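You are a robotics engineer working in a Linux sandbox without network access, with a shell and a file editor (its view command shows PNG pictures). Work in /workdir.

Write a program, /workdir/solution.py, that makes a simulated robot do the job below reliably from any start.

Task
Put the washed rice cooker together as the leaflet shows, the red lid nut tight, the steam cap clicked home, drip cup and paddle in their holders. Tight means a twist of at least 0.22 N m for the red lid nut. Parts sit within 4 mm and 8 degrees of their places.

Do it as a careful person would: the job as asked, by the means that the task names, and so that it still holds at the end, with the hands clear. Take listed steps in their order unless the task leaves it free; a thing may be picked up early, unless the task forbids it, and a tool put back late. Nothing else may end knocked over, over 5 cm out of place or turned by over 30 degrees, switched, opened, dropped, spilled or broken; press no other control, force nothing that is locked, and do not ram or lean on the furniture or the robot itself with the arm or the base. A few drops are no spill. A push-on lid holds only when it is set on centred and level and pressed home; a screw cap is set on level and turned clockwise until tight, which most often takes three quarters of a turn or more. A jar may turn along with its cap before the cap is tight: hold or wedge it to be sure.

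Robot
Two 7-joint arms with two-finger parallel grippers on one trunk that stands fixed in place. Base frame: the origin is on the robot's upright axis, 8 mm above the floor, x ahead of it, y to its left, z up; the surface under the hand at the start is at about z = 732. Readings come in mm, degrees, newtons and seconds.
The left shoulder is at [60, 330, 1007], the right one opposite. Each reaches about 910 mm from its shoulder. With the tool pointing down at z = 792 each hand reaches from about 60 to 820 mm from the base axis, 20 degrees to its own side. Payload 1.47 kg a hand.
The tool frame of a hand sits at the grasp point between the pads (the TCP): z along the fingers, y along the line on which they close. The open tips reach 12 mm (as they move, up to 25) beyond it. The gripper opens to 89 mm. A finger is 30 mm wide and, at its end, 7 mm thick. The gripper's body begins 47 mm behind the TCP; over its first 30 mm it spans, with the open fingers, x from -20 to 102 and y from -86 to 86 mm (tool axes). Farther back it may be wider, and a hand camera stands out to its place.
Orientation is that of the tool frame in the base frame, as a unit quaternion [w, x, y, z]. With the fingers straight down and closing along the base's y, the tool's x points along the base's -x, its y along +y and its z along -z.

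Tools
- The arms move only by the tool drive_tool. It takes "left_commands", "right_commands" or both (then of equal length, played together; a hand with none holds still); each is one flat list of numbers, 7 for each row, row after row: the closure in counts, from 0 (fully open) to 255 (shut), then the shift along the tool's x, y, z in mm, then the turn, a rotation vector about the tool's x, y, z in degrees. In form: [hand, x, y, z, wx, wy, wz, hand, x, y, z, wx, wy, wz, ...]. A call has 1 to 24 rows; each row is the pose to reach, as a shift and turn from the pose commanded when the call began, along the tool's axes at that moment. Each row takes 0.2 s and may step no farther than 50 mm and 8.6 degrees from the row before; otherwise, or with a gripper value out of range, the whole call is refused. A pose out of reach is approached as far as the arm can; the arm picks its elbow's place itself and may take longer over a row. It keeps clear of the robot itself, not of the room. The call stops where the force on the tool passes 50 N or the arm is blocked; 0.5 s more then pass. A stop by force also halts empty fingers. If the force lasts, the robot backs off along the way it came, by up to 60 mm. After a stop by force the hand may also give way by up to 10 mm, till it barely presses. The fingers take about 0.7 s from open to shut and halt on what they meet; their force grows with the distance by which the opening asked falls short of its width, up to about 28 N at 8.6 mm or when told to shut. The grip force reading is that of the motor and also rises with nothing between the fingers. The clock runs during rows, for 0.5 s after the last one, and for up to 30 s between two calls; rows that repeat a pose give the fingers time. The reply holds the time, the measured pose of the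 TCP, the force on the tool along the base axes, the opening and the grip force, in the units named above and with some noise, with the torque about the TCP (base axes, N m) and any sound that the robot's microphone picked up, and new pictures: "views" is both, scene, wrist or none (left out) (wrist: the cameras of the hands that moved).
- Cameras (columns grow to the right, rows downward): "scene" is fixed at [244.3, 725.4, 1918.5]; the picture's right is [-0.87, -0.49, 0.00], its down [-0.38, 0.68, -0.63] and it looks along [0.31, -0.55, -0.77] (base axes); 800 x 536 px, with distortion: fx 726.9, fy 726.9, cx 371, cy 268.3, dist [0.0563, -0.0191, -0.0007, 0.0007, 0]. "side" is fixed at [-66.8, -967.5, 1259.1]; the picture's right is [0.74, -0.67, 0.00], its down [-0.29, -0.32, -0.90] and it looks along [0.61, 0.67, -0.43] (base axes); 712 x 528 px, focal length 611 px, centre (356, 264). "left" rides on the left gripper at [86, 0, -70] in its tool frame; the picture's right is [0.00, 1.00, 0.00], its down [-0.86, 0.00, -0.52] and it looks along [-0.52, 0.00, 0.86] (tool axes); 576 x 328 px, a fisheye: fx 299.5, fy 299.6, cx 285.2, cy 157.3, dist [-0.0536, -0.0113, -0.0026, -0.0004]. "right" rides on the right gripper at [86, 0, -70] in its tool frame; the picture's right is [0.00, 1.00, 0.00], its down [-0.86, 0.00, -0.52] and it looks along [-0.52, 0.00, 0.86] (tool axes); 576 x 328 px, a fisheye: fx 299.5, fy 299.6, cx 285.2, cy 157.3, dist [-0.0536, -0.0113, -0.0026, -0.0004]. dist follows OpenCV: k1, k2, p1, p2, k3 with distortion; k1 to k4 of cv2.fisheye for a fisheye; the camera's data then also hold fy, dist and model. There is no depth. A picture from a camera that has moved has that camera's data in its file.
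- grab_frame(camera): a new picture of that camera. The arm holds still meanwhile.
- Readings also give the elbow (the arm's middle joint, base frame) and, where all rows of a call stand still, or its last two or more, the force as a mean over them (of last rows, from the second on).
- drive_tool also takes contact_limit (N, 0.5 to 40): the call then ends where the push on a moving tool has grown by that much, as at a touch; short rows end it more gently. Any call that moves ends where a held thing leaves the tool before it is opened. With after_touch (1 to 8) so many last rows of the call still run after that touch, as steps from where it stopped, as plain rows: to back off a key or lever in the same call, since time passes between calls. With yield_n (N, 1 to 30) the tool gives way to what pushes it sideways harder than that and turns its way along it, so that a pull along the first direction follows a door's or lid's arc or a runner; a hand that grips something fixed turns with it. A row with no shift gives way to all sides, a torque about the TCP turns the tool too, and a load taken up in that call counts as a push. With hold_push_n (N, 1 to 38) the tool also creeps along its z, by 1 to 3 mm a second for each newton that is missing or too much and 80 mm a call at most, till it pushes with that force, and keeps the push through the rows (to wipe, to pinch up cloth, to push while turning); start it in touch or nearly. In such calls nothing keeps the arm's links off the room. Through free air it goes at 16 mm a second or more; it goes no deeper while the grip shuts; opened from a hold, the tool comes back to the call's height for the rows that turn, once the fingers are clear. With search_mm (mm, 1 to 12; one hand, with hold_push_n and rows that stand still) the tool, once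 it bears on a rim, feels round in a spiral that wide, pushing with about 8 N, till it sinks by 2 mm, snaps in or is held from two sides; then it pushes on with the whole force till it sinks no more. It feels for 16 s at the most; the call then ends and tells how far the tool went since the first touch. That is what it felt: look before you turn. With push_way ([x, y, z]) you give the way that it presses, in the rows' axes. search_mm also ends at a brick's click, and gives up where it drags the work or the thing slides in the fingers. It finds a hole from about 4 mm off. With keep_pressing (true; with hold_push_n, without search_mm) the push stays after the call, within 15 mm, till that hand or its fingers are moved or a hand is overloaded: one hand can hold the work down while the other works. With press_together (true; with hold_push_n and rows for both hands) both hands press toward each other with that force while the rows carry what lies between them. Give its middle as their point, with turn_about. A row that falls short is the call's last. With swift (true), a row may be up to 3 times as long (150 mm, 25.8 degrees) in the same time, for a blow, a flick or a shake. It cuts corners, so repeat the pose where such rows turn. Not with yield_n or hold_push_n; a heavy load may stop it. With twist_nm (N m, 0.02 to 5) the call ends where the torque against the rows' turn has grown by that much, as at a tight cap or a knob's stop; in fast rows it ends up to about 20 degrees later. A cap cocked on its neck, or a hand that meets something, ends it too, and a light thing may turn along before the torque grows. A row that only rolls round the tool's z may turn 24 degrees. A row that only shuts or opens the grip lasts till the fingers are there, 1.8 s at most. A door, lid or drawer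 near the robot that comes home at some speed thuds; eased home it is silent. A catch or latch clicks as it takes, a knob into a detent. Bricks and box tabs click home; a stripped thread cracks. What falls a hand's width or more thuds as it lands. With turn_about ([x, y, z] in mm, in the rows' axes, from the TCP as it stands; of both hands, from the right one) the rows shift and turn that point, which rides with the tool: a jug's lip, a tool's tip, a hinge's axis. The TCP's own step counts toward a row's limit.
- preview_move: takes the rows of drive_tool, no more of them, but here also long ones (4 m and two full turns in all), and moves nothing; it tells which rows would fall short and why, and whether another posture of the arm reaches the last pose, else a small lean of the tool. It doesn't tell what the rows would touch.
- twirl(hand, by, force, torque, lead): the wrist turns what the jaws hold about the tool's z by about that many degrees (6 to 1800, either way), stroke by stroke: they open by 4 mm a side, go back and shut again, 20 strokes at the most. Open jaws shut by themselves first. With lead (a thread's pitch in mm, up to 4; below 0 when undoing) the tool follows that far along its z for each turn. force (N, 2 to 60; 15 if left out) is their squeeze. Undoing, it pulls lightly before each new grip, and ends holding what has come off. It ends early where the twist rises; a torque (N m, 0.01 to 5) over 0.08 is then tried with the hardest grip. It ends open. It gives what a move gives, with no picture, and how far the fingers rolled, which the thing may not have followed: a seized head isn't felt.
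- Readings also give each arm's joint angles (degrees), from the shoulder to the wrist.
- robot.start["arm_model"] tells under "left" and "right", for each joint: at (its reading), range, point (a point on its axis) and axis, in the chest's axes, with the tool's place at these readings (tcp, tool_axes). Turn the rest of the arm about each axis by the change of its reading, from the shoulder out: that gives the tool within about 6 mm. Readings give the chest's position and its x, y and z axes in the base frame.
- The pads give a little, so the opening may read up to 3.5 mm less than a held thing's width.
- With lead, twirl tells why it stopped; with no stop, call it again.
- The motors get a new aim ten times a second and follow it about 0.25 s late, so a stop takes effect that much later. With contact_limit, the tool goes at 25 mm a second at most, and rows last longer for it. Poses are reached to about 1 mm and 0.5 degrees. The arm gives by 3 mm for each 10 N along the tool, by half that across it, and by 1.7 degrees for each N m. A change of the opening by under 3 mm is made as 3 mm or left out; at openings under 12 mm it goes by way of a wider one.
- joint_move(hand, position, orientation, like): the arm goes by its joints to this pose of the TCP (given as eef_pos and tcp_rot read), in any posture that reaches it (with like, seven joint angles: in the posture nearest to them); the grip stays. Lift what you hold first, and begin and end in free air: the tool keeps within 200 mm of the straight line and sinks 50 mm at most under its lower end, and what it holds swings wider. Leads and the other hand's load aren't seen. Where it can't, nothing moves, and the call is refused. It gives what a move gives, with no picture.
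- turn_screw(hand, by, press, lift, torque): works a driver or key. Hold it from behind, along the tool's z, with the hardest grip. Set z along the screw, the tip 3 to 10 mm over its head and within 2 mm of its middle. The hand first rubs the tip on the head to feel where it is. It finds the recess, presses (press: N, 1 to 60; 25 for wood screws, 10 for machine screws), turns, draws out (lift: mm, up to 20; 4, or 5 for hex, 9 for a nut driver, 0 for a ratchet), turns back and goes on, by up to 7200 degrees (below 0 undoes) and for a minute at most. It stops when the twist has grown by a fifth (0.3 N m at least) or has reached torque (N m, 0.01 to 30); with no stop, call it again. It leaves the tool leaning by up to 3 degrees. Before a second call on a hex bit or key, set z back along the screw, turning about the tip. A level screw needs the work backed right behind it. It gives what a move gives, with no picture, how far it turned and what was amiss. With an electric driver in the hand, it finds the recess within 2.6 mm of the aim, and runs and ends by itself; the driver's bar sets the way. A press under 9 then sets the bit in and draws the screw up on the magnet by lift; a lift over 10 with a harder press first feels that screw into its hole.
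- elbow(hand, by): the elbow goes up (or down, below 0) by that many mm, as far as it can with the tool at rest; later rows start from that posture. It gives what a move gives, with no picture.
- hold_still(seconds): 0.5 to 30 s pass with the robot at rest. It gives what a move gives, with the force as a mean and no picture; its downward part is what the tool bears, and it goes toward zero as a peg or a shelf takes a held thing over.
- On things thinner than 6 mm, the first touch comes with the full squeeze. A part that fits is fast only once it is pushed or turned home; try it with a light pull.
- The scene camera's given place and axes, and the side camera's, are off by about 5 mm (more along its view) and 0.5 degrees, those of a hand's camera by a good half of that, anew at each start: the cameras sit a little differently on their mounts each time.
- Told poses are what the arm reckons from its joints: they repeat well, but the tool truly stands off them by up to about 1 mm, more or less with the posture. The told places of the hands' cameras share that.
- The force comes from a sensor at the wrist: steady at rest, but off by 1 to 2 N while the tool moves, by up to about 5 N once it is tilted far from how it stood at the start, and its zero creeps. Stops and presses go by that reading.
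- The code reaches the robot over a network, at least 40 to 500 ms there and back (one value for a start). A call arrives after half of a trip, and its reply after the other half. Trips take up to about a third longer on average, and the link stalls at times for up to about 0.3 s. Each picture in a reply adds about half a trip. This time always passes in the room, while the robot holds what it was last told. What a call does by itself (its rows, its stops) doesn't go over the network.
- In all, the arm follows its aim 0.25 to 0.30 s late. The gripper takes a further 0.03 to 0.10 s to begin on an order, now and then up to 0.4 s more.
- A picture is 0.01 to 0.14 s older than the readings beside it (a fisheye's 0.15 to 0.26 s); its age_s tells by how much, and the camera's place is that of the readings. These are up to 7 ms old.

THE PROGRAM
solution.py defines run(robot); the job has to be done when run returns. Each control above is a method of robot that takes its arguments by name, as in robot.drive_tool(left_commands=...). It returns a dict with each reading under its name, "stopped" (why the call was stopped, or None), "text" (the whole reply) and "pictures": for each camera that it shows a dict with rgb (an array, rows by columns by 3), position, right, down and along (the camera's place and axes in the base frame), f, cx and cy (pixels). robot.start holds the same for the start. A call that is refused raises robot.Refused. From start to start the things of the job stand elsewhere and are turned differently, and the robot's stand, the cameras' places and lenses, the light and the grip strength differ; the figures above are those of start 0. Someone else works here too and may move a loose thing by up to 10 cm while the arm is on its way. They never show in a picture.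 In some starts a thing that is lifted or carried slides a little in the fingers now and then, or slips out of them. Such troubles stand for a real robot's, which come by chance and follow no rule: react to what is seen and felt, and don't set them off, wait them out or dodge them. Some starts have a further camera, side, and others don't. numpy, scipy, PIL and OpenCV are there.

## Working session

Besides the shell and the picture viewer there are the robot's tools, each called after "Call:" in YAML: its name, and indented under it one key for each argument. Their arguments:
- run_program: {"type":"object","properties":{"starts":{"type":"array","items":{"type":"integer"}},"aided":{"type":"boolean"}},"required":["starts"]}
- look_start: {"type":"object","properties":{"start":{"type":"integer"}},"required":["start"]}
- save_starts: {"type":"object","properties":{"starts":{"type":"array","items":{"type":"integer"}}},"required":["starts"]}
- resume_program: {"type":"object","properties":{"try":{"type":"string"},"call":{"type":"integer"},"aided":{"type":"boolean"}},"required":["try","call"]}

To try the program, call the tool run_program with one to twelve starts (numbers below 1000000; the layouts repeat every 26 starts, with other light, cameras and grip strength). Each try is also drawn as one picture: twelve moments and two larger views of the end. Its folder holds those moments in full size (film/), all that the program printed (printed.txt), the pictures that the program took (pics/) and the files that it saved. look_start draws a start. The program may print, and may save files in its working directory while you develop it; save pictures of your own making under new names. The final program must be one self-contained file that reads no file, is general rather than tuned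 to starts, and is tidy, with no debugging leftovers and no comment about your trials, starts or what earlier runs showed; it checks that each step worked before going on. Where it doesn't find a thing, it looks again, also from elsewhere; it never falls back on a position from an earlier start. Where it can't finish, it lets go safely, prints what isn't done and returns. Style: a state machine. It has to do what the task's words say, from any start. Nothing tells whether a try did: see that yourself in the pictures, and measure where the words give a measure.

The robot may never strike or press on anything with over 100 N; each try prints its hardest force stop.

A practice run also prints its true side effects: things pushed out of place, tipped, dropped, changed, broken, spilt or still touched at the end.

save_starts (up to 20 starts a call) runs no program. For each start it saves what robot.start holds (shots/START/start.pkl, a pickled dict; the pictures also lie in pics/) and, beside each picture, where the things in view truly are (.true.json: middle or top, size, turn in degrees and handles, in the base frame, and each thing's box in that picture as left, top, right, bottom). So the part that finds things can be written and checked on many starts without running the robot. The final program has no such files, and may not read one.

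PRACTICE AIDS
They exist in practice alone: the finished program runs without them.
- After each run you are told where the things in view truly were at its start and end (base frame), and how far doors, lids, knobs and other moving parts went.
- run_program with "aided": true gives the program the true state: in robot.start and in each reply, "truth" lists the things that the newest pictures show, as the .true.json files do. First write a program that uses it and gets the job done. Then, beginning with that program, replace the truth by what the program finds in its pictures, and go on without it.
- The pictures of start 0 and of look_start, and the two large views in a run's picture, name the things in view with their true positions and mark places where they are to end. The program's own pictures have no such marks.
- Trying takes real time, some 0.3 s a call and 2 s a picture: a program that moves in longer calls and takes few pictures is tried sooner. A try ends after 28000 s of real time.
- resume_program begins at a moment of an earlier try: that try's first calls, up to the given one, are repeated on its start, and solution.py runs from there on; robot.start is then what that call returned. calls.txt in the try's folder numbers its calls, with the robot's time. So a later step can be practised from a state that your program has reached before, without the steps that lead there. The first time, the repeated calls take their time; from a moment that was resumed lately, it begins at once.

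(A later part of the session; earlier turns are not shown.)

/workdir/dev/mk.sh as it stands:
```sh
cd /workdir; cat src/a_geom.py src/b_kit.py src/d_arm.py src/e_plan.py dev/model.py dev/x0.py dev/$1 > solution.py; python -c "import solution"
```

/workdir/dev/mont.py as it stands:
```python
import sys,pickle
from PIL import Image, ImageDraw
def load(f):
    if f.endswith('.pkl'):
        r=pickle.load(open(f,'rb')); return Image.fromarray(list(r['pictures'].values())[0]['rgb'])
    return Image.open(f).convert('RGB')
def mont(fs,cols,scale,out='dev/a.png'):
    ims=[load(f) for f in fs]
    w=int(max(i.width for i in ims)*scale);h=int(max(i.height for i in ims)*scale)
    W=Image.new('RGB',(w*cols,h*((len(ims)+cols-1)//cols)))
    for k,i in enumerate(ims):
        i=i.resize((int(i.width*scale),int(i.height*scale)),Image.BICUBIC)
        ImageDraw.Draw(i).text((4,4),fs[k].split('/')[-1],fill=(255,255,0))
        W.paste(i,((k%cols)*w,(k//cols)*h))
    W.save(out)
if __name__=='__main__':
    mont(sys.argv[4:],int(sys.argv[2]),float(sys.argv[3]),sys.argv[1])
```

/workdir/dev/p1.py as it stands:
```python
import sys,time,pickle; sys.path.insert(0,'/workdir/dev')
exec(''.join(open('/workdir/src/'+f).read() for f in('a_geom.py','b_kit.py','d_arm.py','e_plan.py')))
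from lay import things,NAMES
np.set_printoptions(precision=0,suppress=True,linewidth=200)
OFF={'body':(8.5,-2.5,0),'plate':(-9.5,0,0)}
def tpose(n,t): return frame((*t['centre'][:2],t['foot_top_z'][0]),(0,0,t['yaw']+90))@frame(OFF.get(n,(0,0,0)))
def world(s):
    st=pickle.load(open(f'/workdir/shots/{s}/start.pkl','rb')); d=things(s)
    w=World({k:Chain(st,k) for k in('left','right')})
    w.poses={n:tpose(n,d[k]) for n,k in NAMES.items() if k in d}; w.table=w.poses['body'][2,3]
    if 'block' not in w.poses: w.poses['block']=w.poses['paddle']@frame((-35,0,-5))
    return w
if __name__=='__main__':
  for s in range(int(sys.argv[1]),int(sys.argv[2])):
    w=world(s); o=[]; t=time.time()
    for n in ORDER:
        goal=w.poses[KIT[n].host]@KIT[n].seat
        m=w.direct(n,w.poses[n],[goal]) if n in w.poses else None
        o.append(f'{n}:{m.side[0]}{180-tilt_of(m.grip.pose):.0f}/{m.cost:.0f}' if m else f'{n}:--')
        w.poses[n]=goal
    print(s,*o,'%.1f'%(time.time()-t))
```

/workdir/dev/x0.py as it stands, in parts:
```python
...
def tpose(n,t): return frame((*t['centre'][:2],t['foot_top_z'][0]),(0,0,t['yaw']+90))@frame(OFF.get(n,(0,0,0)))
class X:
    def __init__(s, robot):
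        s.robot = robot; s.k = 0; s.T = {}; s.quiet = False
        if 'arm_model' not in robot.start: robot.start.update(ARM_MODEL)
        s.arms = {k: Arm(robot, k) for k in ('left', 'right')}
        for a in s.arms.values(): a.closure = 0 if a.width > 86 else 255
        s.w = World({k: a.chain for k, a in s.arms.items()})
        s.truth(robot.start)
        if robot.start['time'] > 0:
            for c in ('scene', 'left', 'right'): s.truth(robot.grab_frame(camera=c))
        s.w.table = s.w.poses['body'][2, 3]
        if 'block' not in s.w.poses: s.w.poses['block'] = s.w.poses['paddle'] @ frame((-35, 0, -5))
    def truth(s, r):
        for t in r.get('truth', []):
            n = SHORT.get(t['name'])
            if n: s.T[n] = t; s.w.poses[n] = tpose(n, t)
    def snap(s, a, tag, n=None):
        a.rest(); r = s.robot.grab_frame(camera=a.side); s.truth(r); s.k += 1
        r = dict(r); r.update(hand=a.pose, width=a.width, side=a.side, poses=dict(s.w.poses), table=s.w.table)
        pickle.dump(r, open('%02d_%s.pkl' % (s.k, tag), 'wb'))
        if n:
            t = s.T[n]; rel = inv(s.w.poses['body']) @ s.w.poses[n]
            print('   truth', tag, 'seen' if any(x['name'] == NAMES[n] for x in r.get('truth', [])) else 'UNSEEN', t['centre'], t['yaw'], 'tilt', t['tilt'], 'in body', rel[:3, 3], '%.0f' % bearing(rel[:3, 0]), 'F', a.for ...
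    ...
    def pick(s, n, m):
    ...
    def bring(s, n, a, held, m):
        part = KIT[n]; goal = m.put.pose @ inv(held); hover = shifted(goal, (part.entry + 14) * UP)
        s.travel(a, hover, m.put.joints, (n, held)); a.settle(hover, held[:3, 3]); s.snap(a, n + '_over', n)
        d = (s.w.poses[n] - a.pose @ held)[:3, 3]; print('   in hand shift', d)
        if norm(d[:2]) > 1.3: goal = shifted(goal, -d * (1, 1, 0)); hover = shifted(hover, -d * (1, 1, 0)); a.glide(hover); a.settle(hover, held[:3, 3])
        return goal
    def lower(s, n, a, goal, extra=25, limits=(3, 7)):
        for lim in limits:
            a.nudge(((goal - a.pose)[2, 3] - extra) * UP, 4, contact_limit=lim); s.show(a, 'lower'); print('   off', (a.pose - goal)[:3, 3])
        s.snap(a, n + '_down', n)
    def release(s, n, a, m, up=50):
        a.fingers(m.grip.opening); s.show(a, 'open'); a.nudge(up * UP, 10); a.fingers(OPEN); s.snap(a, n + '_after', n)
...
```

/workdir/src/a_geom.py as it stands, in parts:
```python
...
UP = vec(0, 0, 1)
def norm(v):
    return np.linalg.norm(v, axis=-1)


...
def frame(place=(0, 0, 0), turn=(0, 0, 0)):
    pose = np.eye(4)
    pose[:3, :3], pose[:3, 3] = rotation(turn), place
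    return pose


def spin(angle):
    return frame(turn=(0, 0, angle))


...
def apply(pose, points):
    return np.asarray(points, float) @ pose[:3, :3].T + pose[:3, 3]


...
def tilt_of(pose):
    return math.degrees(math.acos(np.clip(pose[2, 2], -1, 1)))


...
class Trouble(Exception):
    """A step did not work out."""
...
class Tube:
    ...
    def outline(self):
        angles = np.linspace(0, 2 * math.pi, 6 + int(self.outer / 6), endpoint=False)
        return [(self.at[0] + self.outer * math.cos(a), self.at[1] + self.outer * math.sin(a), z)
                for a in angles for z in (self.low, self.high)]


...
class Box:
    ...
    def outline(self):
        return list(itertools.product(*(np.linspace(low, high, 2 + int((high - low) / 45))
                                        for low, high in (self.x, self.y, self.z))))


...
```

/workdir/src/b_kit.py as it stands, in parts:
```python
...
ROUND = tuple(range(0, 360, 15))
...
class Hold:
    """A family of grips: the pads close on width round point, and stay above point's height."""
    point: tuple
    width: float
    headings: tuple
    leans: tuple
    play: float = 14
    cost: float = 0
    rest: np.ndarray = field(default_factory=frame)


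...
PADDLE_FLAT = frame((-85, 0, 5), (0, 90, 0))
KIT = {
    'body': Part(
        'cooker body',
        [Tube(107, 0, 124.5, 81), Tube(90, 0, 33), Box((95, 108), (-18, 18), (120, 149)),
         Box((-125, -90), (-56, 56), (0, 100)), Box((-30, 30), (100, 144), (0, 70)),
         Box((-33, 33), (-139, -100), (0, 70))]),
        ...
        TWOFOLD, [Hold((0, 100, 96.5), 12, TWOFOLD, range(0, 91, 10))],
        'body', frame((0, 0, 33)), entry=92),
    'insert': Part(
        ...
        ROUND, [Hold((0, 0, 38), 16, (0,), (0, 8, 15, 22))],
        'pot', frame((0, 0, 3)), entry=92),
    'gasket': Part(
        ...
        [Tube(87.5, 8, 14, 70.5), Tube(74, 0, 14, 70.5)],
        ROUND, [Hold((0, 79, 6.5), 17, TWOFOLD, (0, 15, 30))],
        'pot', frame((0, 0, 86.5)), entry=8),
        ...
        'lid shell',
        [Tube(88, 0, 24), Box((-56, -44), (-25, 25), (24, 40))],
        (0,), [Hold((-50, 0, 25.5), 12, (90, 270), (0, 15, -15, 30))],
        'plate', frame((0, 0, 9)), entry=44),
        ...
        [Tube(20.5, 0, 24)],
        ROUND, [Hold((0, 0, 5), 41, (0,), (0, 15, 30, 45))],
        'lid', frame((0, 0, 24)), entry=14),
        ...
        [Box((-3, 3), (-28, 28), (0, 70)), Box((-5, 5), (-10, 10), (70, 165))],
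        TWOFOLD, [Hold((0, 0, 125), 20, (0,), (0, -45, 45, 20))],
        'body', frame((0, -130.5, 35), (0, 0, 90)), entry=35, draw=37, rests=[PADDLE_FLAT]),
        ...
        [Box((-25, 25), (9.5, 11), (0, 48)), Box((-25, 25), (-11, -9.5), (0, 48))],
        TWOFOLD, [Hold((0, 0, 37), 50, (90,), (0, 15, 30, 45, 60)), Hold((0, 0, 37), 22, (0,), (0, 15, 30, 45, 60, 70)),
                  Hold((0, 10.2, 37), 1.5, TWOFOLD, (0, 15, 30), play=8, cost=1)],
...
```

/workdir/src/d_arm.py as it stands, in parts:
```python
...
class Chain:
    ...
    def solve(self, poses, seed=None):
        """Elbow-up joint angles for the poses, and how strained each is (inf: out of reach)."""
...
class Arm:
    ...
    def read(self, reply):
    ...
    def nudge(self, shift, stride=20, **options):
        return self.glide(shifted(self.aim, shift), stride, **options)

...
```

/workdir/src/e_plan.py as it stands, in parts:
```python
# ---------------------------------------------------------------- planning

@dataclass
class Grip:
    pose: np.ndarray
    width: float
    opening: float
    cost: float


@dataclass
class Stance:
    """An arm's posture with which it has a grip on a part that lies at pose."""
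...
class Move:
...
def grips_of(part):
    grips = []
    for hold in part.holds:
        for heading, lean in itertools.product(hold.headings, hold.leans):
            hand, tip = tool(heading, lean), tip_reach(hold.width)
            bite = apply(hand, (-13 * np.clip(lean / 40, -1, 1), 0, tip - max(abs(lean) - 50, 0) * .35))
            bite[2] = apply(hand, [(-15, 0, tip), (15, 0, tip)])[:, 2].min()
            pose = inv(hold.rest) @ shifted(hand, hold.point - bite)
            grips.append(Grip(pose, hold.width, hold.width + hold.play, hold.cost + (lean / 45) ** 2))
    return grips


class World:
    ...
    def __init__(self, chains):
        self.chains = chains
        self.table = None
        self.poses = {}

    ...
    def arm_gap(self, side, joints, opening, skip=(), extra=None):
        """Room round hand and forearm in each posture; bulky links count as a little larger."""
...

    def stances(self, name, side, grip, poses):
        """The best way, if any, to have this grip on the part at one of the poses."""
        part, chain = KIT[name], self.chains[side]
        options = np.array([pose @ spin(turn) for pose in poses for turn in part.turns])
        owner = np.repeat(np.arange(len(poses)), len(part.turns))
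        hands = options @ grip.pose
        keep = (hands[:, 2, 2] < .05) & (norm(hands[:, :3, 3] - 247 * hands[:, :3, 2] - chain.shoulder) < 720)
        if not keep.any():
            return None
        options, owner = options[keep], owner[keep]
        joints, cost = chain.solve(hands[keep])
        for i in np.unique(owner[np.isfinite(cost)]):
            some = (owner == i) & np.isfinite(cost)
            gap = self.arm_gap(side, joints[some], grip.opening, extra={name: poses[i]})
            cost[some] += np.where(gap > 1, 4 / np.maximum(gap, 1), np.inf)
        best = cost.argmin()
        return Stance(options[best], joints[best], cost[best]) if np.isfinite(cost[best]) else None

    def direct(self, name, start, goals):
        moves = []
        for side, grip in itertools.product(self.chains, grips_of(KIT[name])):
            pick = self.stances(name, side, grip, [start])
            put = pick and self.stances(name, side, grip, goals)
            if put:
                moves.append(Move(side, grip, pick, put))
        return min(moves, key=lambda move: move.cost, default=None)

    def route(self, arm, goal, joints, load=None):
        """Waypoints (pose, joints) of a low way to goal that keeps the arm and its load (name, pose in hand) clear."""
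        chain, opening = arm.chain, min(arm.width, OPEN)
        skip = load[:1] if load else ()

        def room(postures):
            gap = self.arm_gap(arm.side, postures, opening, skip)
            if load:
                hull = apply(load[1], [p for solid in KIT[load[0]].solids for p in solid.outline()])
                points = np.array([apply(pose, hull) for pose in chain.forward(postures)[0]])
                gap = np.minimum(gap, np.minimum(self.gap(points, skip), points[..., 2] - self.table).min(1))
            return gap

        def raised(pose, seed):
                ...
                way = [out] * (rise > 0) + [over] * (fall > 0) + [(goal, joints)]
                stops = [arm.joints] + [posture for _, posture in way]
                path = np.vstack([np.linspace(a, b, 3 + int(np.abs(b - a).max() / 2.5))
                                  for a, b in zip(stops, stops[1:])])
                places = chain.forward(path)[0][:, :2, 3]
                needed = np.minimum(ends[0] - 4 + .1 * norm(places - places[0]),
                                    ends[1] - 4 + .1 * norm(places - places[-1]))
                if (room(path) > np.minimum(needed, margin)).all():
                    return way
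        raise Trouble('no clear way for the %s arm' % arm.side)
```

```bash
cd /workdir; sed 's/stopped in row \([0-9]*\).*/ST/' runs/008_start3/printed.txt | head -56; grep -E "truth|off|lower" runs/008_start9/printed.txt | sed 's/stopped in row \([0-9]*\).*/ST/' | head -27; head -30 runs/008_start3/calls.txt | cut -c1-150; python dev/mont.py dev/a.png 5 0.68 runs/008_start9/*.pkl
```

```text
  way [[400.0, -460.0, 1080.0]]
pot left lean 40 [ 15.6  54.5  -0.8  69.  -11.9  17.   16.5] [ 41.   48.5  -1.7  70.2 -37.7  31.7  59.6]
  way [[829.0, 121.0, 932.0]]
   truth pot_hover seen [835.0, 19.0, 799.0] -99.0 tilt 0 in body [115.2 279.4   0. ] -1 F [0.  0.4 0.2] T [-0.06, 0.02, -0.07] w 88.8
  down [845.1 118.3 868. ] F [0.4 0.3 0.4] w 25.5 
  shut [845.4 119.  867.7] F [ 0.1 -0.9  0.6] w 12.9 
  lift [844.8 120.  882.3] F [ 0.1  0.8 -4.5] w 13.1 
   truth pot_held seen [836.0, 21.0, 811.0] -99.0 tilt 1 in body [115.9 281.5  10. ] -1 F [ 0.   0.5 -4.2] T [0.37, -0.02, -0.07] w 13.1
   in hand shift [ 1.3  0.9 -4.9]
  way [[845.0, 120.0, 973.0], [691.0, -141.0, 1097.0], [691.0, -141.0, 1007.0]]
   truth pot_over seen [684.0, -239.0, 934.0] -97.0 tilt 2 in body [  1.5   2.9 130. ] 1 F [ 0.1  0.6 -4.1] T [0.34, 0.01, -0.08] w 13.6
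   in hand shift [ 2.3  2.6 -9.3]
  lower [ 688.1 -143.7  905. ] F [ 1.1  1.  -3.2] w 13.1 ST
   off [-0.4  0.4  4.3]
  lower [ 688.3 -143.8  903.2] F [ 1.6  2.  -1.4] w 13.1 ST
   off [-0.2  0.3  2.5]
   truth pot_down seen [680.0, -243.0, 834.0] -98.0 tilt 0 in body [-1.9 -1.6 35. ] -0 F [ 1.3  2.3 -1.4] T [-0.02, 0.12, -0.07] w 13.1
  open [ 687.8 -144.5  901.3] F [0.  0.4 0.4] w 25.5 
   truth pot_after seen [680.0, -243.0, 834.0] -98.0 tilt 0 in body [-1.9 -1.6 35. ] -0 F [0.1 0.4 0.3] T [-0.07, 0.03, -0.07] w 88.8
  way [[400.0, 460.0, 1080.0]]
insert right lean 8 [32.8 40.9 -0.  87.6 -0.7 43.5  4.3] [  7.4  31.7   0.1  96.1   2.8  44.4 -16.4]
  way [[610.0, 23.0, 877.0]]
   truth insert_hover seen [614.0, 25.0, 774.0] -106.0 tilt 0 in body [-104.5  254.6    0. ] -8 F [ 0.1  0.  -0.1] T [0.01, 0.02, 0.01] w 88.8
  down [613.   24.5 807.3] F [ 0.1  0.1 -0.1] w 29.9 
  shut [613.   24.6 807.2] F [-0.5 -0.4 -0.2] w 15.2 
  lift [613.4  24.6 822.1] F [-0.6 -0.1 -1.3] w 15.2 
   truth insert_held seen [614.0, 25.0, 789.0] -106.0 tilt 0 in body [-104.5  254.6   15. ] -8 F [-0.3 -0.1 -1.4] T [0.01, -0.06, 0.01] w 15.2
   in hand shift [-0.5 -0.1  0.2]
  way [[614.0, 25.0, 962.0], [679.0, -243.0, 1041.0], [679.0, -243.0, 951.0]]
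   truth insert_over seen [680.0, -243.0, 918.0] -113.0 tilt 0 in body [ -1.9  -1.6 143. ] -15 F [ 0.1 -0.2 -1.2] T [0.03, 0.0, 0.03] w 15.2
   in hand shift [ 0.  -0.  -0.6]
  lower [ 678.6 -244.   846.3] F [-0.4  0.2  0. ] w 15.2 ST
   off [-0.4 -0.7  1.1]
  lower [ 679.8 -243.7  846.3] F [-0.2 -0.1  0. ] w 15.2 ST
   off [ 0.8 -0.4  1.1]
   truth insert_down seen [680.0, -243.0, 813.0] -113.0 tilt 0 in body [-1.9 -1.6 39. ] -15 F [-0.3 -0.3 -0.1] T [0.01, -0.04, 0.0] w 15.2
  open [ 678.4 -243.5  846.2] F [ 0.  -0.1 -0.1] w 29.7 
   truth insert_after seen [680.0, -243.0, 813.0] -113.0 tilt 0 in body [-1.9 -1.6 39. ] -15 F [-0.1  0.  -0.3] T [0.0, -0.03, 0.01] w 88.8
gasket right lean 0 [ -8.1  12.9  -0.  137.7   0.   29.5   2.9] [15.2 31.1 -0.  86.3  0.  62.6 -6.8]
  way [[484.0, -390.0, 844.0]]
   truth gasket_hover seen [469.0, -468.0, 750.0] -101.0 tilt 0 in body [-179.5 -253.8    0. ] -3 F [ 0.1  0.  -0.2] T [0.01, 0.01, 0.0] w 88.8
  down [ 484.3 -389.9  773.4] F [ 0.1 -0.2 -0.2] w 30.8 
  shut [ 483.8 -390.5  774.7] F [ 0.3 -0.5  0. ] w 20.0 
  lift [ 484.6 -390.8  789.1] F [-0.1 -0.1 -1. ] w 20.0 
   truth gasket_held seen [470.0, -467.0, 764.0] -101.0 tilt 0 in body [-178.6 -252.7   14. ] -3 F [ 0.2 -0.2 -0.9] T [0.06, 0.02, -0.01] w 20.0
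   in hand shift [ 0.4  1.2 -0.2]
  way [[484.0, -391.0, 929.0], [650.0, -170.0, 958.0], [650.0, -170.0, 918.0]]
   truth gasket_over seen [680.0, -242.0, 893.0] -68.0 tilt 0 in body [ -2.   -0.6 143. ] 30 F [ 0.3 -0.2 -0.7] T [0.07, 0.06, 0.0] w 20.0
   in hand shift [ 0.1  1.1 -0.8]
  lower [ 650.7 -170.4  901.7] F [ 0.  -0.9 -0.9] w 20.0 ST
   off [ 0.5 -0.5  5.5]
  lower [ 650.7 -170.   898. ] F [ 0.3 -1.3 -0.1] w 20.0 ST
   off [ 0.5 -0.1  1.8]
   truth gasket_down seen [680.0, -242.0, 873.0] -68.0 tilt 0 in body [ -2.   -0.6 123. ] 30 F [ 0.3 -0.9 -0.3] T [0.08, -0.01, -0.02] w 20.0
  open [ 650.6 -170.   898. ] F [-0.1 -0.1 -0.2] w 31.3 
   truth gasket_after seen [680.0, -242.0, 873.0] -68.0 tilt 0 in body [ -2.   -0.6 123. ] 30 F [ 0.2 -0.2 -0.4] T [0.01, 0.02, 0.0] w 88.8
   truth pot_hover seen [830.0, 288.0, 804.0] -85.0 tilt 0 in body [209.1 257.6   0. ] -4 F [-1.2  0.2  0.8] T [-0.04, -0.08, -0.01] w 88.8
   truth pot_held seen [830.0, 290.0, 814.0] -85.0 tilt 2 in body [209.4 259.6   5. ] -4 F [-1.1  0.3 -3.8] T [0.39, -0.03, -0.04] w 13.2
   truth pot_over seen [665.0, 4.0, 937.0] -80.0 tilt 3 in body [  1.7   2.9 128. ] 1 F [-1.1  0.3 -3.9] T [0.36, 0.0, -0.04] w 13.6
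  lower [643.8  96.1 911.7] F [-0.2  0.5 -3.1] w 13.2 ST
   off [ 0.2 -0.2  5.7]
  lower [644.1  96.4 908.5] F [-0.7  1.5 -1.4] w 13.2 ST
   off [0.5 0.1 2.5]
   truth pot_down seen [664.0, -2.0, 839.0] -80.0 tilt 0 in body [-0.2 -2.9 34. ] 1 F [-0.3  1.9 -1.1] T [0.1, -0.09, 0.09] w 13.2
   truth pot_after seen [664.0, -2.0, 839.0] -81.0 tilt 0 in body [-0.2 -2.9 35. ] 0 F [-0.8  0.3  0.5] T [-0.05, -0.06, -0.03] w 88.8
   truth insert_hover seen [613.0, 243.0, 779.0] -93.0 tilt 0 in body [-12.3 247.1   0. ] -12 F [0.1 0.4 0.2] T [-0.07, 0.01, 0.0] w 88.8
   truth insert_held seen [614.0, 242.0, 793.0] -93.0 tilt 0 in body [-11.5 246.   14. ] -12 F [-0.1  0.1 -1. ] T [-0.02, -0.01, 0.0] w 16.0
   truth insert_over seen [664.0, -3.0, 922.0] -126.0 tilt 0 in body [ -0.4  -3.8 143. ] -45 F [ 0.   0.2 -0.4] T [-0.02, 0.02, 0.0] w 16.0
  lower [663.   -1.2 851. ] F [0.1 0.1 0.7] w 16.0 ST
   off [-0.4  0.1  0.9]
  lower [664.1  -1.8 851.1] F [-0.4  0.3  0.9] w 16.0 ST
   off [ 0.7 -0.5  1. ]
   truth insert_down seen [664.0, -3.0, 818.0] -126.0 tilt 0 in body [-0.4 -3.8 39. ] -45 F [0.  0.1 0.7] T [-0.1, 0.01, 0.0] w 16.0
   truth insert_after seen [664.0, -3.0, 818.0] -126.0 tilt 0 in body [-0.4 -3.8 39. ] -45 F [-0.1  0.1  0.7] T [-0.02, 0.01, 0.01] w 88.8
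   truth gasket_hover seen [618.0, -267.0, 755.0] -88.0 tilt 0 in body [ -87.1 -257.4    0. ] -7 F [-0.5 -0.1 -0.1] T [0.02, -0.07, 0.0] w 88.8
   truth gasket_held seen [618.0, -266.0, 770.0] -88.0 tilt 0 in body [ -87.  -256.4   14. ] -7 F [-0.8 -0.2 -1. ] T [0.08, -0.11, 0.0] w 19.2
   truth gasket_over seen [664.0, -1.0, 898.0] -66.0 tilt 0 in body [ -0.1  -1.9 143. ] 15 F [-0.8 -0.6 -0.5] T [0.12, -0.07, 0.0] w 19.2
  lower [613.8  58.4 908. ] F [-0.9 -0.5 -0.5] w 19.2 ST
   off [0.5 0.  4.9]
  lower [614.   58.8 904.7] F [-0.4 -0.3  0.7] w 19.2 ST
   off [0.7 0.4 1.6]
   truth gasket_down seen [664.0, -1.0, 878.0] -66.0 tilt 0 in body [ -0.1  -1.9 122. ] 15 F [-1.  -0.7  0.7] T [0.12, -0.18, 0.0] w 19.2
   truth gasket_after seen [664.0, -1.0, 878.0] -66.0 tilt 0 in body [ -0.1  -1.9 123. ] 15 F [-0.8 -0.2  0.1] T [0.02, -0.1, -0.01] w 88.8
1 3.7 s joint_move
2 7.9 s joint_move
3 9.2 s hold_still
4 9.6 s grab_frame
5 11.2 s drive_tool
6 12.6 s drive_tool
7 14.9 s drive_tool
8 16.0 s drive_tool
9 17.1 s drive_tool
10 18.1 s drive_tool
11 19.2 s drive_tool
12 20.3 s drive_tool
13 21.7 s drive_tool
14 23.2 s drive_tool
15 24.6 s hold_still
16 24.9 s grab_frame
17 27.4 s joint_move
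18 29.9 s joint_move
19 32.1 s joint_move
20 33.1 s drive_tool
21 34.2 s drive_tool
22 35.5 s drive_tool
23 36.5 s drive_tool
24 37.9 s hold_still
25 38.2 s grab_frame
26 39.5 s drive_tool
27 40.5 s drive_tool
28 46.4 s drive_tool
29 48.0 s drive_tool
30 49.6 s drive_tool
```

View /workdir/dev/a.png

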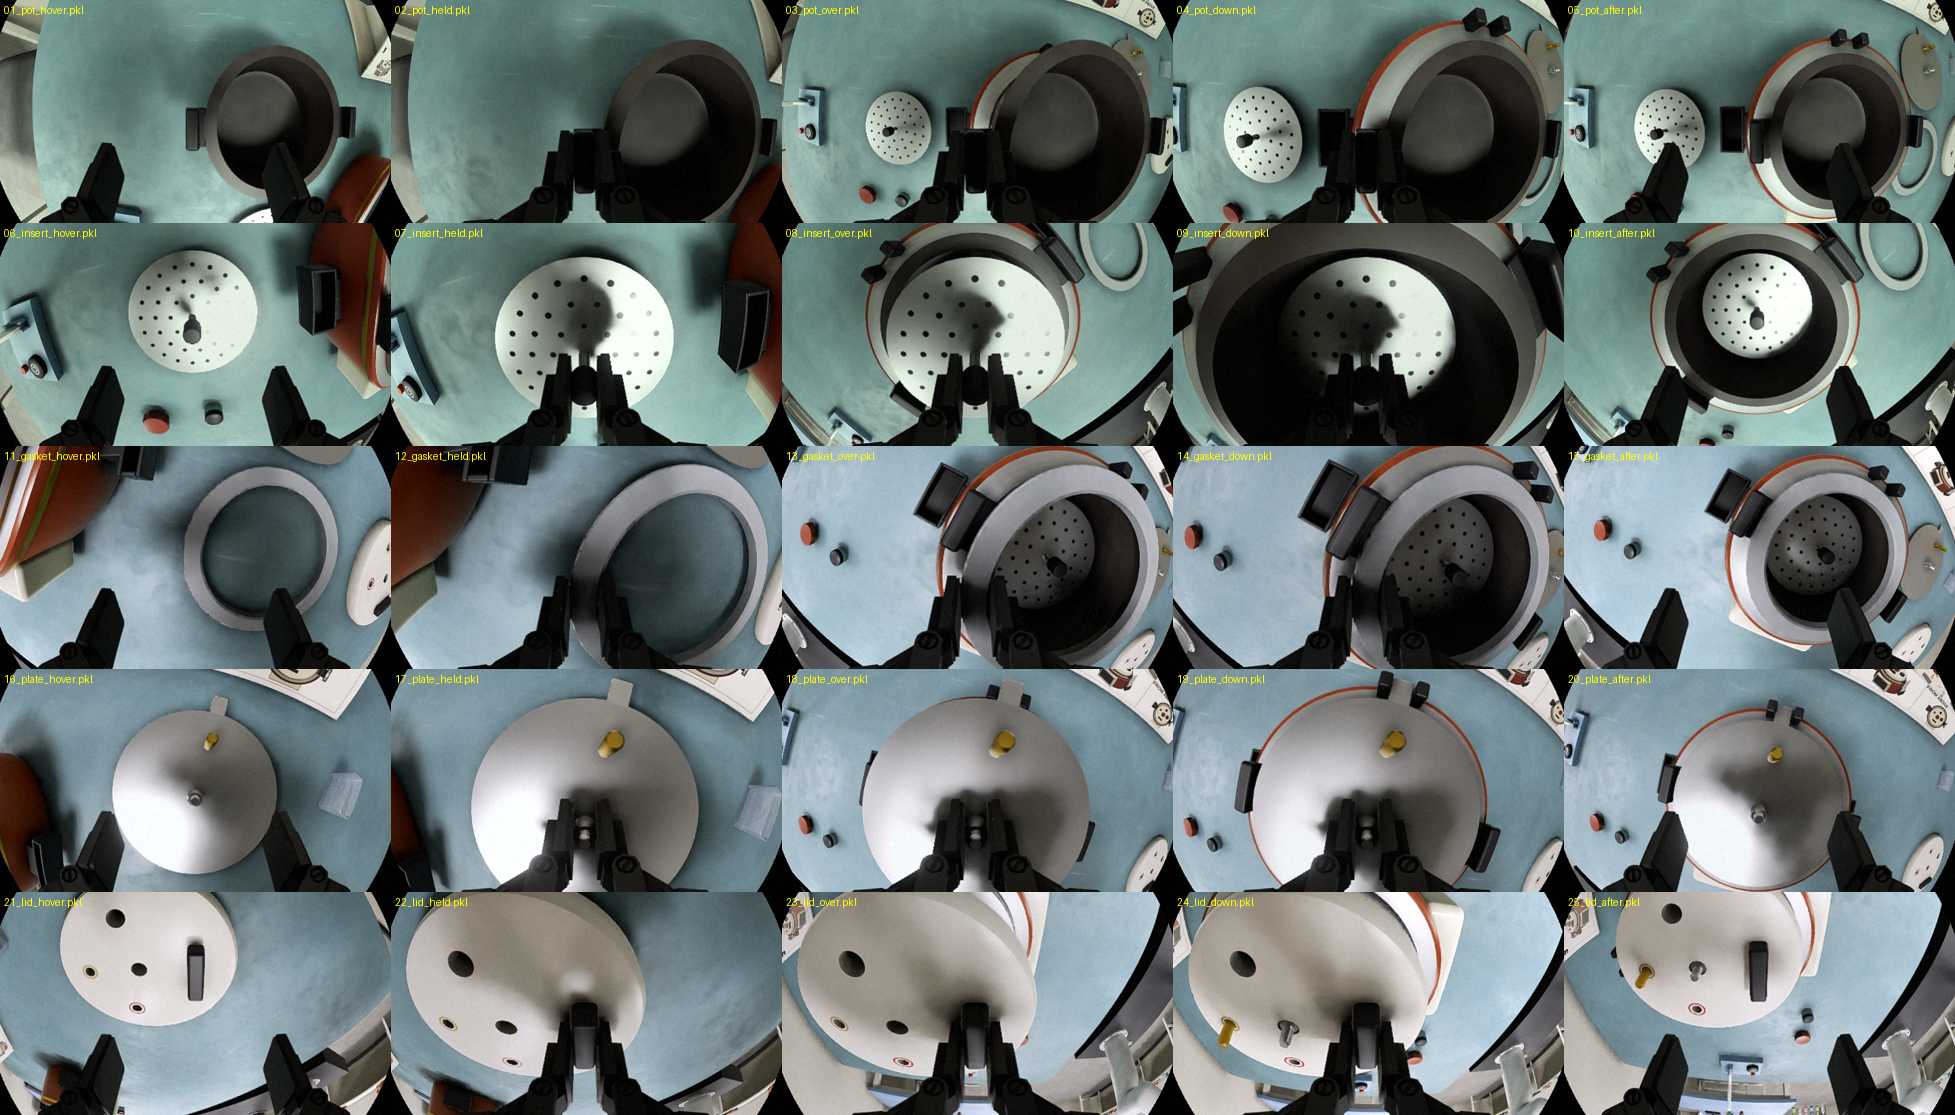

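```bash
cd /workdir && python - <<'E'
s=open('src/e_plan.py').read()
a=s.index("    def stances("); b=s.index("    def route(")
s=s[:a]+'''    def stances(self, name, side, grip, poses):
        """For each of the poses, the best way to have this grip on the part there."""
        turns, chain = KIT[name].turns, self.chains[side]
        options = (np.array(poses)[:, None] @ np.array([spin(turn) for turn in turns])).reshape(-1, 4, 4)
        hands = options @ grip.pose
        joints, cost = np.zeros((len(options), 7)), np.full(len(options), np.inf)
        near = (hands[:, 2, 2] < .05) & (norm(hands[:, :3, 3] - 247 * hands[:, :3, 2] - chain.shoulder) < 720)
        if near.any():
            joints[near], cost[near] = chain.solve(hands[near])
        found = []
        for pose, rows in zip(poses, np.arange(len(options)).reshape(len(poses), -1)):
            some = rows[np.isfinite(cost[rows])]
            if len(some):
                gap = self.arm_gap(side, joints[some], grip.opening, extra={name: pose})
                cost[some] += np.where(gap > 1, 4 / np.maximum(gap, 1), np.inf)
            best = rows[cost[rows].argmin()]
            found.append(Stance(options[best], joints[best], cost[best]))
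        return found

    def free_spots(self, name):
        """Poses in which the part can rest on the table, within reach of both arms."""
        part, spots = KIT[name], []
        hull = [p for solid in part.solids for p in solid.outline()]
        headings = (0,) if part.turns == ROUND else range(0, 360, 30)
        places = sorted(itertools.product(range(400, 720, 40), range(-440, 441, 40)),
                        key=lambda place: math.dist(place, (520, 0)))
        chosen = []
        for place in places:
            if len(chosen) < 6 and all(math.dist(place, other) > 110 for other in chosen):
                for rest, heading in itertools.product(part.rests, headings):
                    pose = frame((*place, self.table), (0, 0, heading)) @ rest
                    points = apply(pose, hull)
                    if self.gap(np.vstack([points, points.mean(0)]), (name,)).min() > 30 and self.on_table(points):
                        spots.append(pose)
                        chosen += [place] * (place not in chosen)
        return spots

    def on_table(self, points):
        return all(cv2.pointPolygonTest(self.area, (x, y), False) >= 0 for x, y, _ in points)

    def mark_table(self):
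        """Whatever lies between the things as they were found is table."""
        feet = [apply(pose, KIT[name].solids[0].outline()) for name, pose in self.poses.items()]
        self.area = cv2.convexHull(np.vstack(feet)[:, :2].astype(np.float32))

    def next_move(self, name, goal):
        """The move that takes the part to goal or, where no grip suits both ends, to a spot from which one does."""
        ways = list(itertools.product(self.chains, grips_of(KIT[name])))
        ends = [Move(side, grip, *self.stances(name, side, grip, [self.poses[name], goal]), final=True)
                for side, grip in ways]
        options = [(move.cost, move) for move in ends if move.grip.seats]
        spots = self.free_spots(name) if min(cost for cost, _ in options) > DETOUR else []
        if spots:
            firsts = sorted(ends, key=lambda move: move.grip.cost + move.pick.cost)[:6]
            lasts = sorted((move for _, move in options), key=lambda move: move.grip.cost + move.put.cost)[:6]
            onward = np.min([[move.grip.cost + move.put.cost + stance.cost
                              for stance in self.stances(name, move.side, move.grip, spots)] for move in lasts], 0)
            for first in firsts:
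                for put, rest in zip(self.stances(name, first.side, first.grip, spots), onward):
                    move = Move(first.side, first.grip, first.pick, put)
                    options.append((DETOUR + move.cost / 2 + rest, move))
        cost, move = min(options, key=lambda option: option[0])
        if not np.isfinite(cost):
            raise Trouble('no grip found for the %s' % KIT[name].label)
        return move

'''+s[b:]
s=s.replace("    opening: float\n    cost: float\n","    opening: float\n    cost: float\n    seats: bool\n")
s=s.replace("hold.cost + (lean / 45) ** 2))","hold.cost + (lean / 45) ** 2, hold.seats))")
s=s.replace("planning\n\n","planning\n\nDETOUR = 5\n\n\n",1).replace("        self.table = None\n","        self.table = self.area = None\n")
open('src/e_plan.py','w').write(s)
s=open('src/b_kit.py').read()
s=s.replace("    cost: float = 0\n","    cost: float = 0\n    seats: bool = True\n")
s=s.replace("frame((0, 0, 33))","frame((0, 0, 35))").replace("frame((0, 0, 3))","frame((0, 0, 4))").replace("86.5))","88))").replace("127.5))","130.6))")
s=s.replace("Hold((0, 79, 6.5), 17","Hold((0, 78.3, 5), 19").replace("Hold((-50, 0, 25.5), 12","Hold((-50.8, 0, 25.5), 14").replace("Box((-56, -44)","Box((-58, -44)")
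s=s.replace("[Hold((0, 0, 5), 41, (0,), (0, 15, 30, 45))]","[Hold((0, 0, 5), 41, (0,), (0,)), Hold((0, 0, 5), 41, (0,), (20, 40, 55), seats=False)]")
open('src/b_kit.py','w').write(s)
s=open('dev/p1.py').read()
s=s.replace("    return w\n","    w.mark_table(); return w\n")
a=s.index("        m=w.direct"); b=s.index("        w.poses[n]=goal")
s=s[:a]+'''        o.append(n+':')
        for k in range(3):
            try: m=w.next_move(n,goal)
            except Trouble: o[-1]+='--'; break
            o[-1]+=f'{m.side[0]}{(180-tilt_of(m.grip.pose))*np.sign(m.grip.pose[2,0]+1e-6):.0f}'+(f'w{m.grip.width:.0f}' if n=='cup' else '')+f'/{m.cost:.0f}'; w.poses[n]=m.put.pose
            if m.final: break
            o[-1]+='>'
'''+s[b:]
s=s.replace("print(s,*o,","print(s,*o[1:3],o[5],*o[9:],")
open('dev/p1.py','w').write(s)
E
python dev/p1.py 0 13 > /tmp/a & python dev/p1.py 13 26 >/tmp/b; wait; cat /tmp/a /tmp/b
```

```text
0 insert:r15/0 gasket:r0/1 nut:l0/0>r0/0 paddle:-- cup:r15w22/1>r0w50/2 3.8
1 insert:r22/1 gasket:r15/1 nut:r0/3 paddle:-- cup:r30w22/1>l30w50/2 3.0
2 insert:r22/1 gasket:r15/1 nut:r0/1 paddle:-- cup:r30w22/2>l30w50/2 3.4
3 insert:r8/0 gasket:r0/1 nut:r0/1 paddle:-- cup:r0w50/4 1.9
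4 insert:r8/0 gasket:r0/1 nut:r0/1 paddle:-- cup:r15w50/1>r0w50/2 3.4
5 insert:r8/0 gasket:r0/1 nut:r0/1 paddle:-- cup:r30w22/2>l30w50/2 3.5
6 insert:r8/0 gasket:r15/1 nut:l0/0>r0/0 paddle:l45/5 cup:r30w22/1>l0w50/2 3.3
7 insert:r15/0 gasket:r0/1 nut:r0/0 paddle:-- cup:r0w50/2 2.4
8 insert:r8/0 gasket:r15/1 nut:l0/0>r0/0 paddle:-- cup:r30w50/2>r0w50/2 4.3
9 insert:l8/0 gasket:r15/1 nut:l0/2 paddle:l45/4 cup:r30w22/2>l0w50/2 3.1
10 insert:r8/0 gasket:r15/1 nut:l0/0>r0/1 paddle:-- cup:r45w22/2>l30w50/2 3.6
11 insert:r8/0 gasket:r0/1 nut:r0/0 paddle:r45/5 cup:r45w50/3>r0w50/2 3.0
12 insert:r8/0 gasket:r15/1 nut:l0/0>r0/0 paddle:r-45/5 cup:r30w22/1>l30w50/2 2.9
13 insert:r8/0 gasket:r0/1 nut:r0/0 paddle:-- cup:r30w22/2>r0w50/1 3.3
14 insert:l15/1 gasket:r15/1 nut:r0/2 paddle:l45/4 cup:-- 2.3
15 insert:l8/0 gasket:r15/1 nut:l0/1 paddle:l20/3 cup:-- 3.1
16 insert:r8/0 gasket:r0/1 nut:r0/1 paddle:-- cup:r45w22/3>l30w50/2 3.2
17 insert:l8/0 gasket:r0/1 nut:r20/1>r0/1 paddle:l45/4 cup:r30w22/2>l0w50/2 2.9
18 insert:r8/0 gasket:r15/1 nut:l20/1>r0/0 paddle:-- cup:r30w22/3>r0w50/1 3.8
19 insert:r8/0 gasket:r15/1 nut:r0/3 paddle:-- cup:-- 2.7
20 insert:r15/1 gasket:r0/1 nut:r0/1 paddle:-- cup:r15w22/1>l30w50/2 3.1
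21 insert:r8/0 gasket:r15/1 nut:l0/0>r0/2 paddle:-- cup:r30w22/2>l30w50/2 4.0
22 insert:r15/0 gasket:r0/1 nut:r0/3 paddle:-- cup:r30w22/1>l30w50/2 3.7
23 insert:r8/0 gasket:r15/1 nut:l0/0>r0/3 paddle:l45/6 cup:r30w22/3>l0w50/2 3.2
24 insert:r15/0 gasket:r15/1 nut:r0/3 paddle:-- cup:r45w22/2>l30w50/2 2.9
25 insert:r8/0 gasket:r0/1 nut:l0/0>r0/1 paddle:-- cup:r45w22/2>l30w50/2 3.7
```

```bash
cd /workdir && python - <<'E'
s=open('src/b_kit.py').read()
s=s.replace("[Hold((0, 0, 125), 20, (0,), (0, -45, 45, 20))]","[Hold((0, 0, 130), 20, (0,), (0, 20, -20, 40, -40)), Hold((40, 0, 1.5), 20, (180,), (25, 35, 45, 55), rest=PADDLE_FLAT)]")
s=s.replace("Hold((0, 0, 37), 22, (0,), (0, 15, 30, 45, 60, 70)),","Hold((0, 0, 30), 22, (0,), (0, 15, 30, 45)), Hold((-14, 0, 30), 22, (0,), (35, 45, 55, 65), cost=1),")
open('src/b_kit.py','w').write(s)
s=open('dev/x0.py').read()
s=s.replace("frame((-35, 0, -5))\n","frame((-35, 0, -5))\n        s.w.area = np.array([[380,-600],[900,-600],[900,500],[380,500]],np.float32)\n")
a=s.index("    def do(")
s=s[:a]+'''    def get(s, n):
        while True:
            m = s.w.next_move(n, s.w.poses[KIT[n].host] @ KIT[n].seat)
            a, held = s.pick(n, m); goal = s.bring(n, a, held, m)
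            if m.final: return m, a, goal
            s.lower(n, a, goal, 6, (2,)); s.release(n, a, m, 60)
            if n == 'paddle': s.w.poses[n] = m.put.pose; s.freeze = n
    def do(s, n, up=50, **kw):
        m, a, goal = s.get(n); s.lower(n, a, goal, **kw); s.release(n, a, m, up)
'''
s=s.replace("if n: s.T[n] = t; s.w.poses[n] = tpose(n, t)","if n: s.T[n] = t\n            if n and t['tilt'] < 30: s.w.poses[n] = tpose(n, t)")
open('dev/x0.py','w').write(s)
E
python dev/p1.py 0 13 > /tmp/a & python dev/p1.py 13 26 >/tmp/b; wait; cat /tmp/a /tmp/b | cut -d' ' -f1,5- | paste - - 
cat > dev/x2.py <<'E'
def run(robot):
    x = X(robot)
    for a in x.arms.values(): a.nudge(20 * UP)
    m, a, goal = x.get('nut'); x.lower('nut', a, goal, 3, (3,))
    z = a.pose[2, 3]
    for k in range(14):
        r = robot.twirl(hand=a.side, by=90, force=15, torque=.06, lead=2.); a.read(r); a.aim = a.pose
        print(k, '%.1f' % (a.pose[2, 3] - z), a.force, a.torque.tolist(), a.width, a.joints[6], r['stopped'], '|', r['text'].split('time:')[0][:300])
        if k == 0: print(r['text'][-700:], list(r))
        x.snap(a, 'nut_tw', 'nut')
E
bash dev/mk.sh x2.py; tail -2 runs/008_start9/calls.txt
```

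```text
0 paddle:r-65/4 cup:r15w22/1>r0w50/2 3.0	1 paddle:l-45/5>r-65/2 cup:r30w22/1>l30w50/2 3.2
2 paddle:l-45/5>r-65/2 cup:r30w22/2>l30w50/2 3.7	3 paddle:l-35/4>r-65/2 cup:r0w50/4 2.1
4 paddle:l-45/3>r-65/2 cup:r15w50/1>r0w50/2 3.6	5 paddle:l-35/4>r-65/2 cup:r30w22/2>l30w50/2 3.8
6 paddle:l40/4 cup:r30w22/1>l0w50/2 3.5	7 paddle:l-45/5>r-65/2 cup:r0w50/2 2.6
8 paddle:l-35/5>r-65/2 cup:r30w50/2>r0w50/2 4.6	9 paddle:l40/3 cup:r30w22/2>l0w50/2 3.2
10 paddle:l-35/5>r-65/2 cup:r45w22/2>l30w50/2 3.9	11 paddle:r-65/3 cup:r45w50/3>r0w50/2 2.7
12 paddle:r-65/3 cup:r30w22/1>l30w50/2 3.1	13 paddle:l-45/3>r-65/3 cup:r30w22/2>r0w50/1 3.6
14 paddle:l40/4 cup:-- 2.4	15 paddle:l20/2 cup:-- 3.1
16 paddle:l-35/5>r-65/2 cup:r45w22/3>l30w50/2 3.4	17 paddle:l40/4 cup:r30w22/2>l0w50/2 3.0
18 paddle:l-45/3>r-65/2 cup:r30w22/3>r0w50/1 4.0	19 paddle:l-45/4>r-65/2 cup:-- 2.9
20 paddle:l-45/5>r-65/2 cup:r15w22/1>l30w50/2 3.3	21 paddle:l-45/5>r-65/2 cup:r30w22/2>l30w50/2 4.3
22 paddle:l-45/5>r-65/2 cup:r30w22/1>l30w50/2 3.9	23 paddle:l-35/5>r-65/2 cup:r30w22/3>l0w50/2 3.5
24 paddle:l-35/6>r-65/2 cup:r45w22/2>l30w50/2 3.2	25 paddle:l-45/5>r-65/2 cup:r45w22/3>l30w50/2 4.1
139 196.9 s hold_still
140 197.1 s grab_frame
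```

Call:
resume_program:
  try: "008_start9"
  call: 140
  aided: true

```text
start 9: the program ran to its end; ended at 510 s after 71 calls; force stops 0; side effects: none; picture: runs/009_start9/film.png
truly, at the start (base frame, mm): rice cooker body middle [655.0, 2.0, 822.0], turned -81.0 degrees; inner pot middle [830.0, 288.0, 804.0], turned -85.0 degrees; steaming insert middle [613.0, 243.0, 779.0], turned -93.0 degrees; grey sealing gasket middle [618.0, -267.0, 755.0], turned -88.0 degrees; steel pressure plate middle [822.0, -257.0, 774.0], turned -85.0 degrees; cream lid shell middle [652.0, -493.0, 768.0], turned -56.0 degrees; pressure weight middle [467.0, 221.0, 761.0], turned -104.0 degrees; red float pin middle [549.0, 529.0, 768.0], turned -87.0 degrees; drip cup middle [870.0, -419.0, 772.0], turned -99.0 degrees; rice paddle middle [624.0, 508.0, 835.0], turned -87.0 degrees; red lid nut middle [450.0, 307.0, 759.0], turned -95.0 degrees; black steam cap middle [557.0, 484.0, 770.0], turned -87.0 degrees
truly, at the end (base frame, mm): rice cooker body middle [655.0, 2.0, 822.0], turned -81.0 degrees; inner pot middle [665.0, -1.0, 839.0], turned -81.0 degrees; steaming insert middle [665.0, -2.0, 818.0], turned -126.0 degrees; grey sealing gasket middle [665.0, 0.0, 878.0], turned -65.0 degrees; steel pressure plate middle [674.0, 2.0, 905.0], turned -82.0 degrees; cream lid shell middle [665.0, 1.0, 908.0], turned -81.0 degrees; pressure weight middle [467.0, 221.0, 761.0], turned -104.0 degrees; red float pin middle [549.0, 529.0, 768.0], turned -87.0 degrees; drip cup middle [870.0, -419.0, 772.0], turned -99.0 degrees; rice paddle middle [624.0, 508.0, 835.0], turned -87.0 degrees; red lid nut middle [665.0, 1.0, 924.0],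 turned 57.0 degrees; black steam cap middle [557.0, 484.0, 770.0], turned -87.0 degrees; leaflet middle [1051.0, -167.0, 891.0], turned -86.0 degrees
, 0.01] w 60.8
1 -0.4 [0.4 0.4 0.4] [-0.06, 0.09, 0.01] 60.8 -121.7 None | 
   truth nut_tw seen [664.0, 0.0, 928.0] 55.0 tilt 0 in body [  0.1  -0.9 168. ] 136 F [0.4 0.5 0.2] T [-0.07, 0.09, 0.01] w 60.8
2 -0.3 [0.3 0.6 0.4] [-0.11, 0.06, 0.0] 60.8 -150.6 None | 
   truth nut_tw seen [663.0, 0.0, 928.0] -35.0 tilt 0 in body [ -0.9  -0.7 168. ] 46 F [0.4 0.6 0.5] T [-0.09, 0.08, 0.01] w 60.8
3 -0.2 [0.4 0.7 0.4] [-0.1, 0.07, 0.01] 60.8 -121.5 None | 
   truth nut_tw seen [664.0, 0.0, 927.0] -125.0 tilt 0 in body [  0.1  -0.9 167. ] -44 F [0.5 0.8 0.3] T [-0.11, 0.08, -0.01] w 60.8
4 -0.5 [0.3 0.7 0.4] [-0.09, 0.06, 0.02] 60.8 -150.8 None | 
   truth nut_tw seen [663.0, 1.0, 927.0] 145.0 tilt 0 in body [ -0.8   0.3 167. ] -134 F [0.5 0.6 0.5] T [-0.09, 0.11, 0.02] w 60.8
5 0.3 [0.3 0.5 0.6] [-0.07, 0.06, 0.01] 60.8 -122.0 None | 
   truth nut_tw seen [664.0, 0.0, 927.0] 55.0 tilt 0 in body [  0.1  -0.9 167. ] 136 F [0.2 0.7 0.5] T [-0.1, 0.05, 0.02] w 60.8
6 0.5 [0.2 0.8 0.6] [-0.1, 0.05, 0.01] 60.8 -150.5 None | 
   truth nut_tw seen [664.0, 0.0, 926.0] -34.0 tilt 0 in body [  0.1  -0.9 166. ] 47 F [0.1 0.7 0.6] T [-0.09, 0.03, 0.01] w 60.8
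7 0.1 [0.3 1.  0.4] [-0.14, 0.05, 0.01] 60.8 -122.0 None | 
   truth nut_tw seen [665.0, 0.0, 926.0] -125.0 tilt 0 in body [  1.1  -1.  166. ] -44 F [0.3 0.9 0.5] T [-0.14, 0.05, 0.02] w 60.8
8 0.4 [0.2 0.8 0.4] [-0.12, 0.06, 0.0] 61.2 -150.6 None | 
   truth nut_tw seen [665.0, 0.0, 926.0] 146.0 tilt 0 in body [  1.1  -1.  166. ] -133 F [0.2 0.9 0.3] T [-0.13, 0.05, 0.01] w 61.2
9 0.4 [0.1 0.9 0.4] [-0.13, 0.02, 0.01] 61.2 -121.6 None | 
   truth nut_tw seen [664.0, 0.0, 925.0] 56.0 tilt 0 in body [  0.1  -0.9 165. ] 137 F [0.2 0.9 0.4] T [-0.14, 0.04, 0.01] w 61.2
10 0.3 [0.2 1.1 0.3] [-0.16, 0.04, 0.0] 61.2 -150.1 None | 
   truth nut_tw seen [664.0, 1.0, 925.0] -34.0 tilt 0 in body [  0.2   0.1 165. ] 47 F [0.4 1.  0.5] T [-0.15, 0.07, 0.0] w 61.2
11 -0.4 [0.7 0.7 0.3] [-0.1, 0.11, -0.01] 60.8 -121.0 None | 
   truth nut_tw seen [664.0, 0.0, 925.0] -123.0 tilt 0 in body [  0.1  -0.9 165. ] -42 F [0.7 0.8 0.4] T [-0.11, 0.11, -0.01] w 60.8
12 -0.5 [0.6 0.8 0.3] [-0.11, 0.09, 0.0] 60.8 -149.4 None | 
   truth nut_tw seen [664.0, 1.0, 924.0] 147.0 tilt 0 in body [  0.2   0.1 165. ] -132 F [0.7 0.7 0.3] T [-0.11, 0.11, 0.0] w 60.8
13 -0.9 [0.8 0.8 0.3] [-0.12, 0.13, 0.0] 61.2 -120.5 None | 
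   truth nut_tw seen [665.0, 1.0, 924.0] 57.0 tilt 0 in body [  1.2  -0.1 164. ] 138 F [0.6 0.8 0.2] T [-0.12, 0.11, 0.01] w 61.2
```

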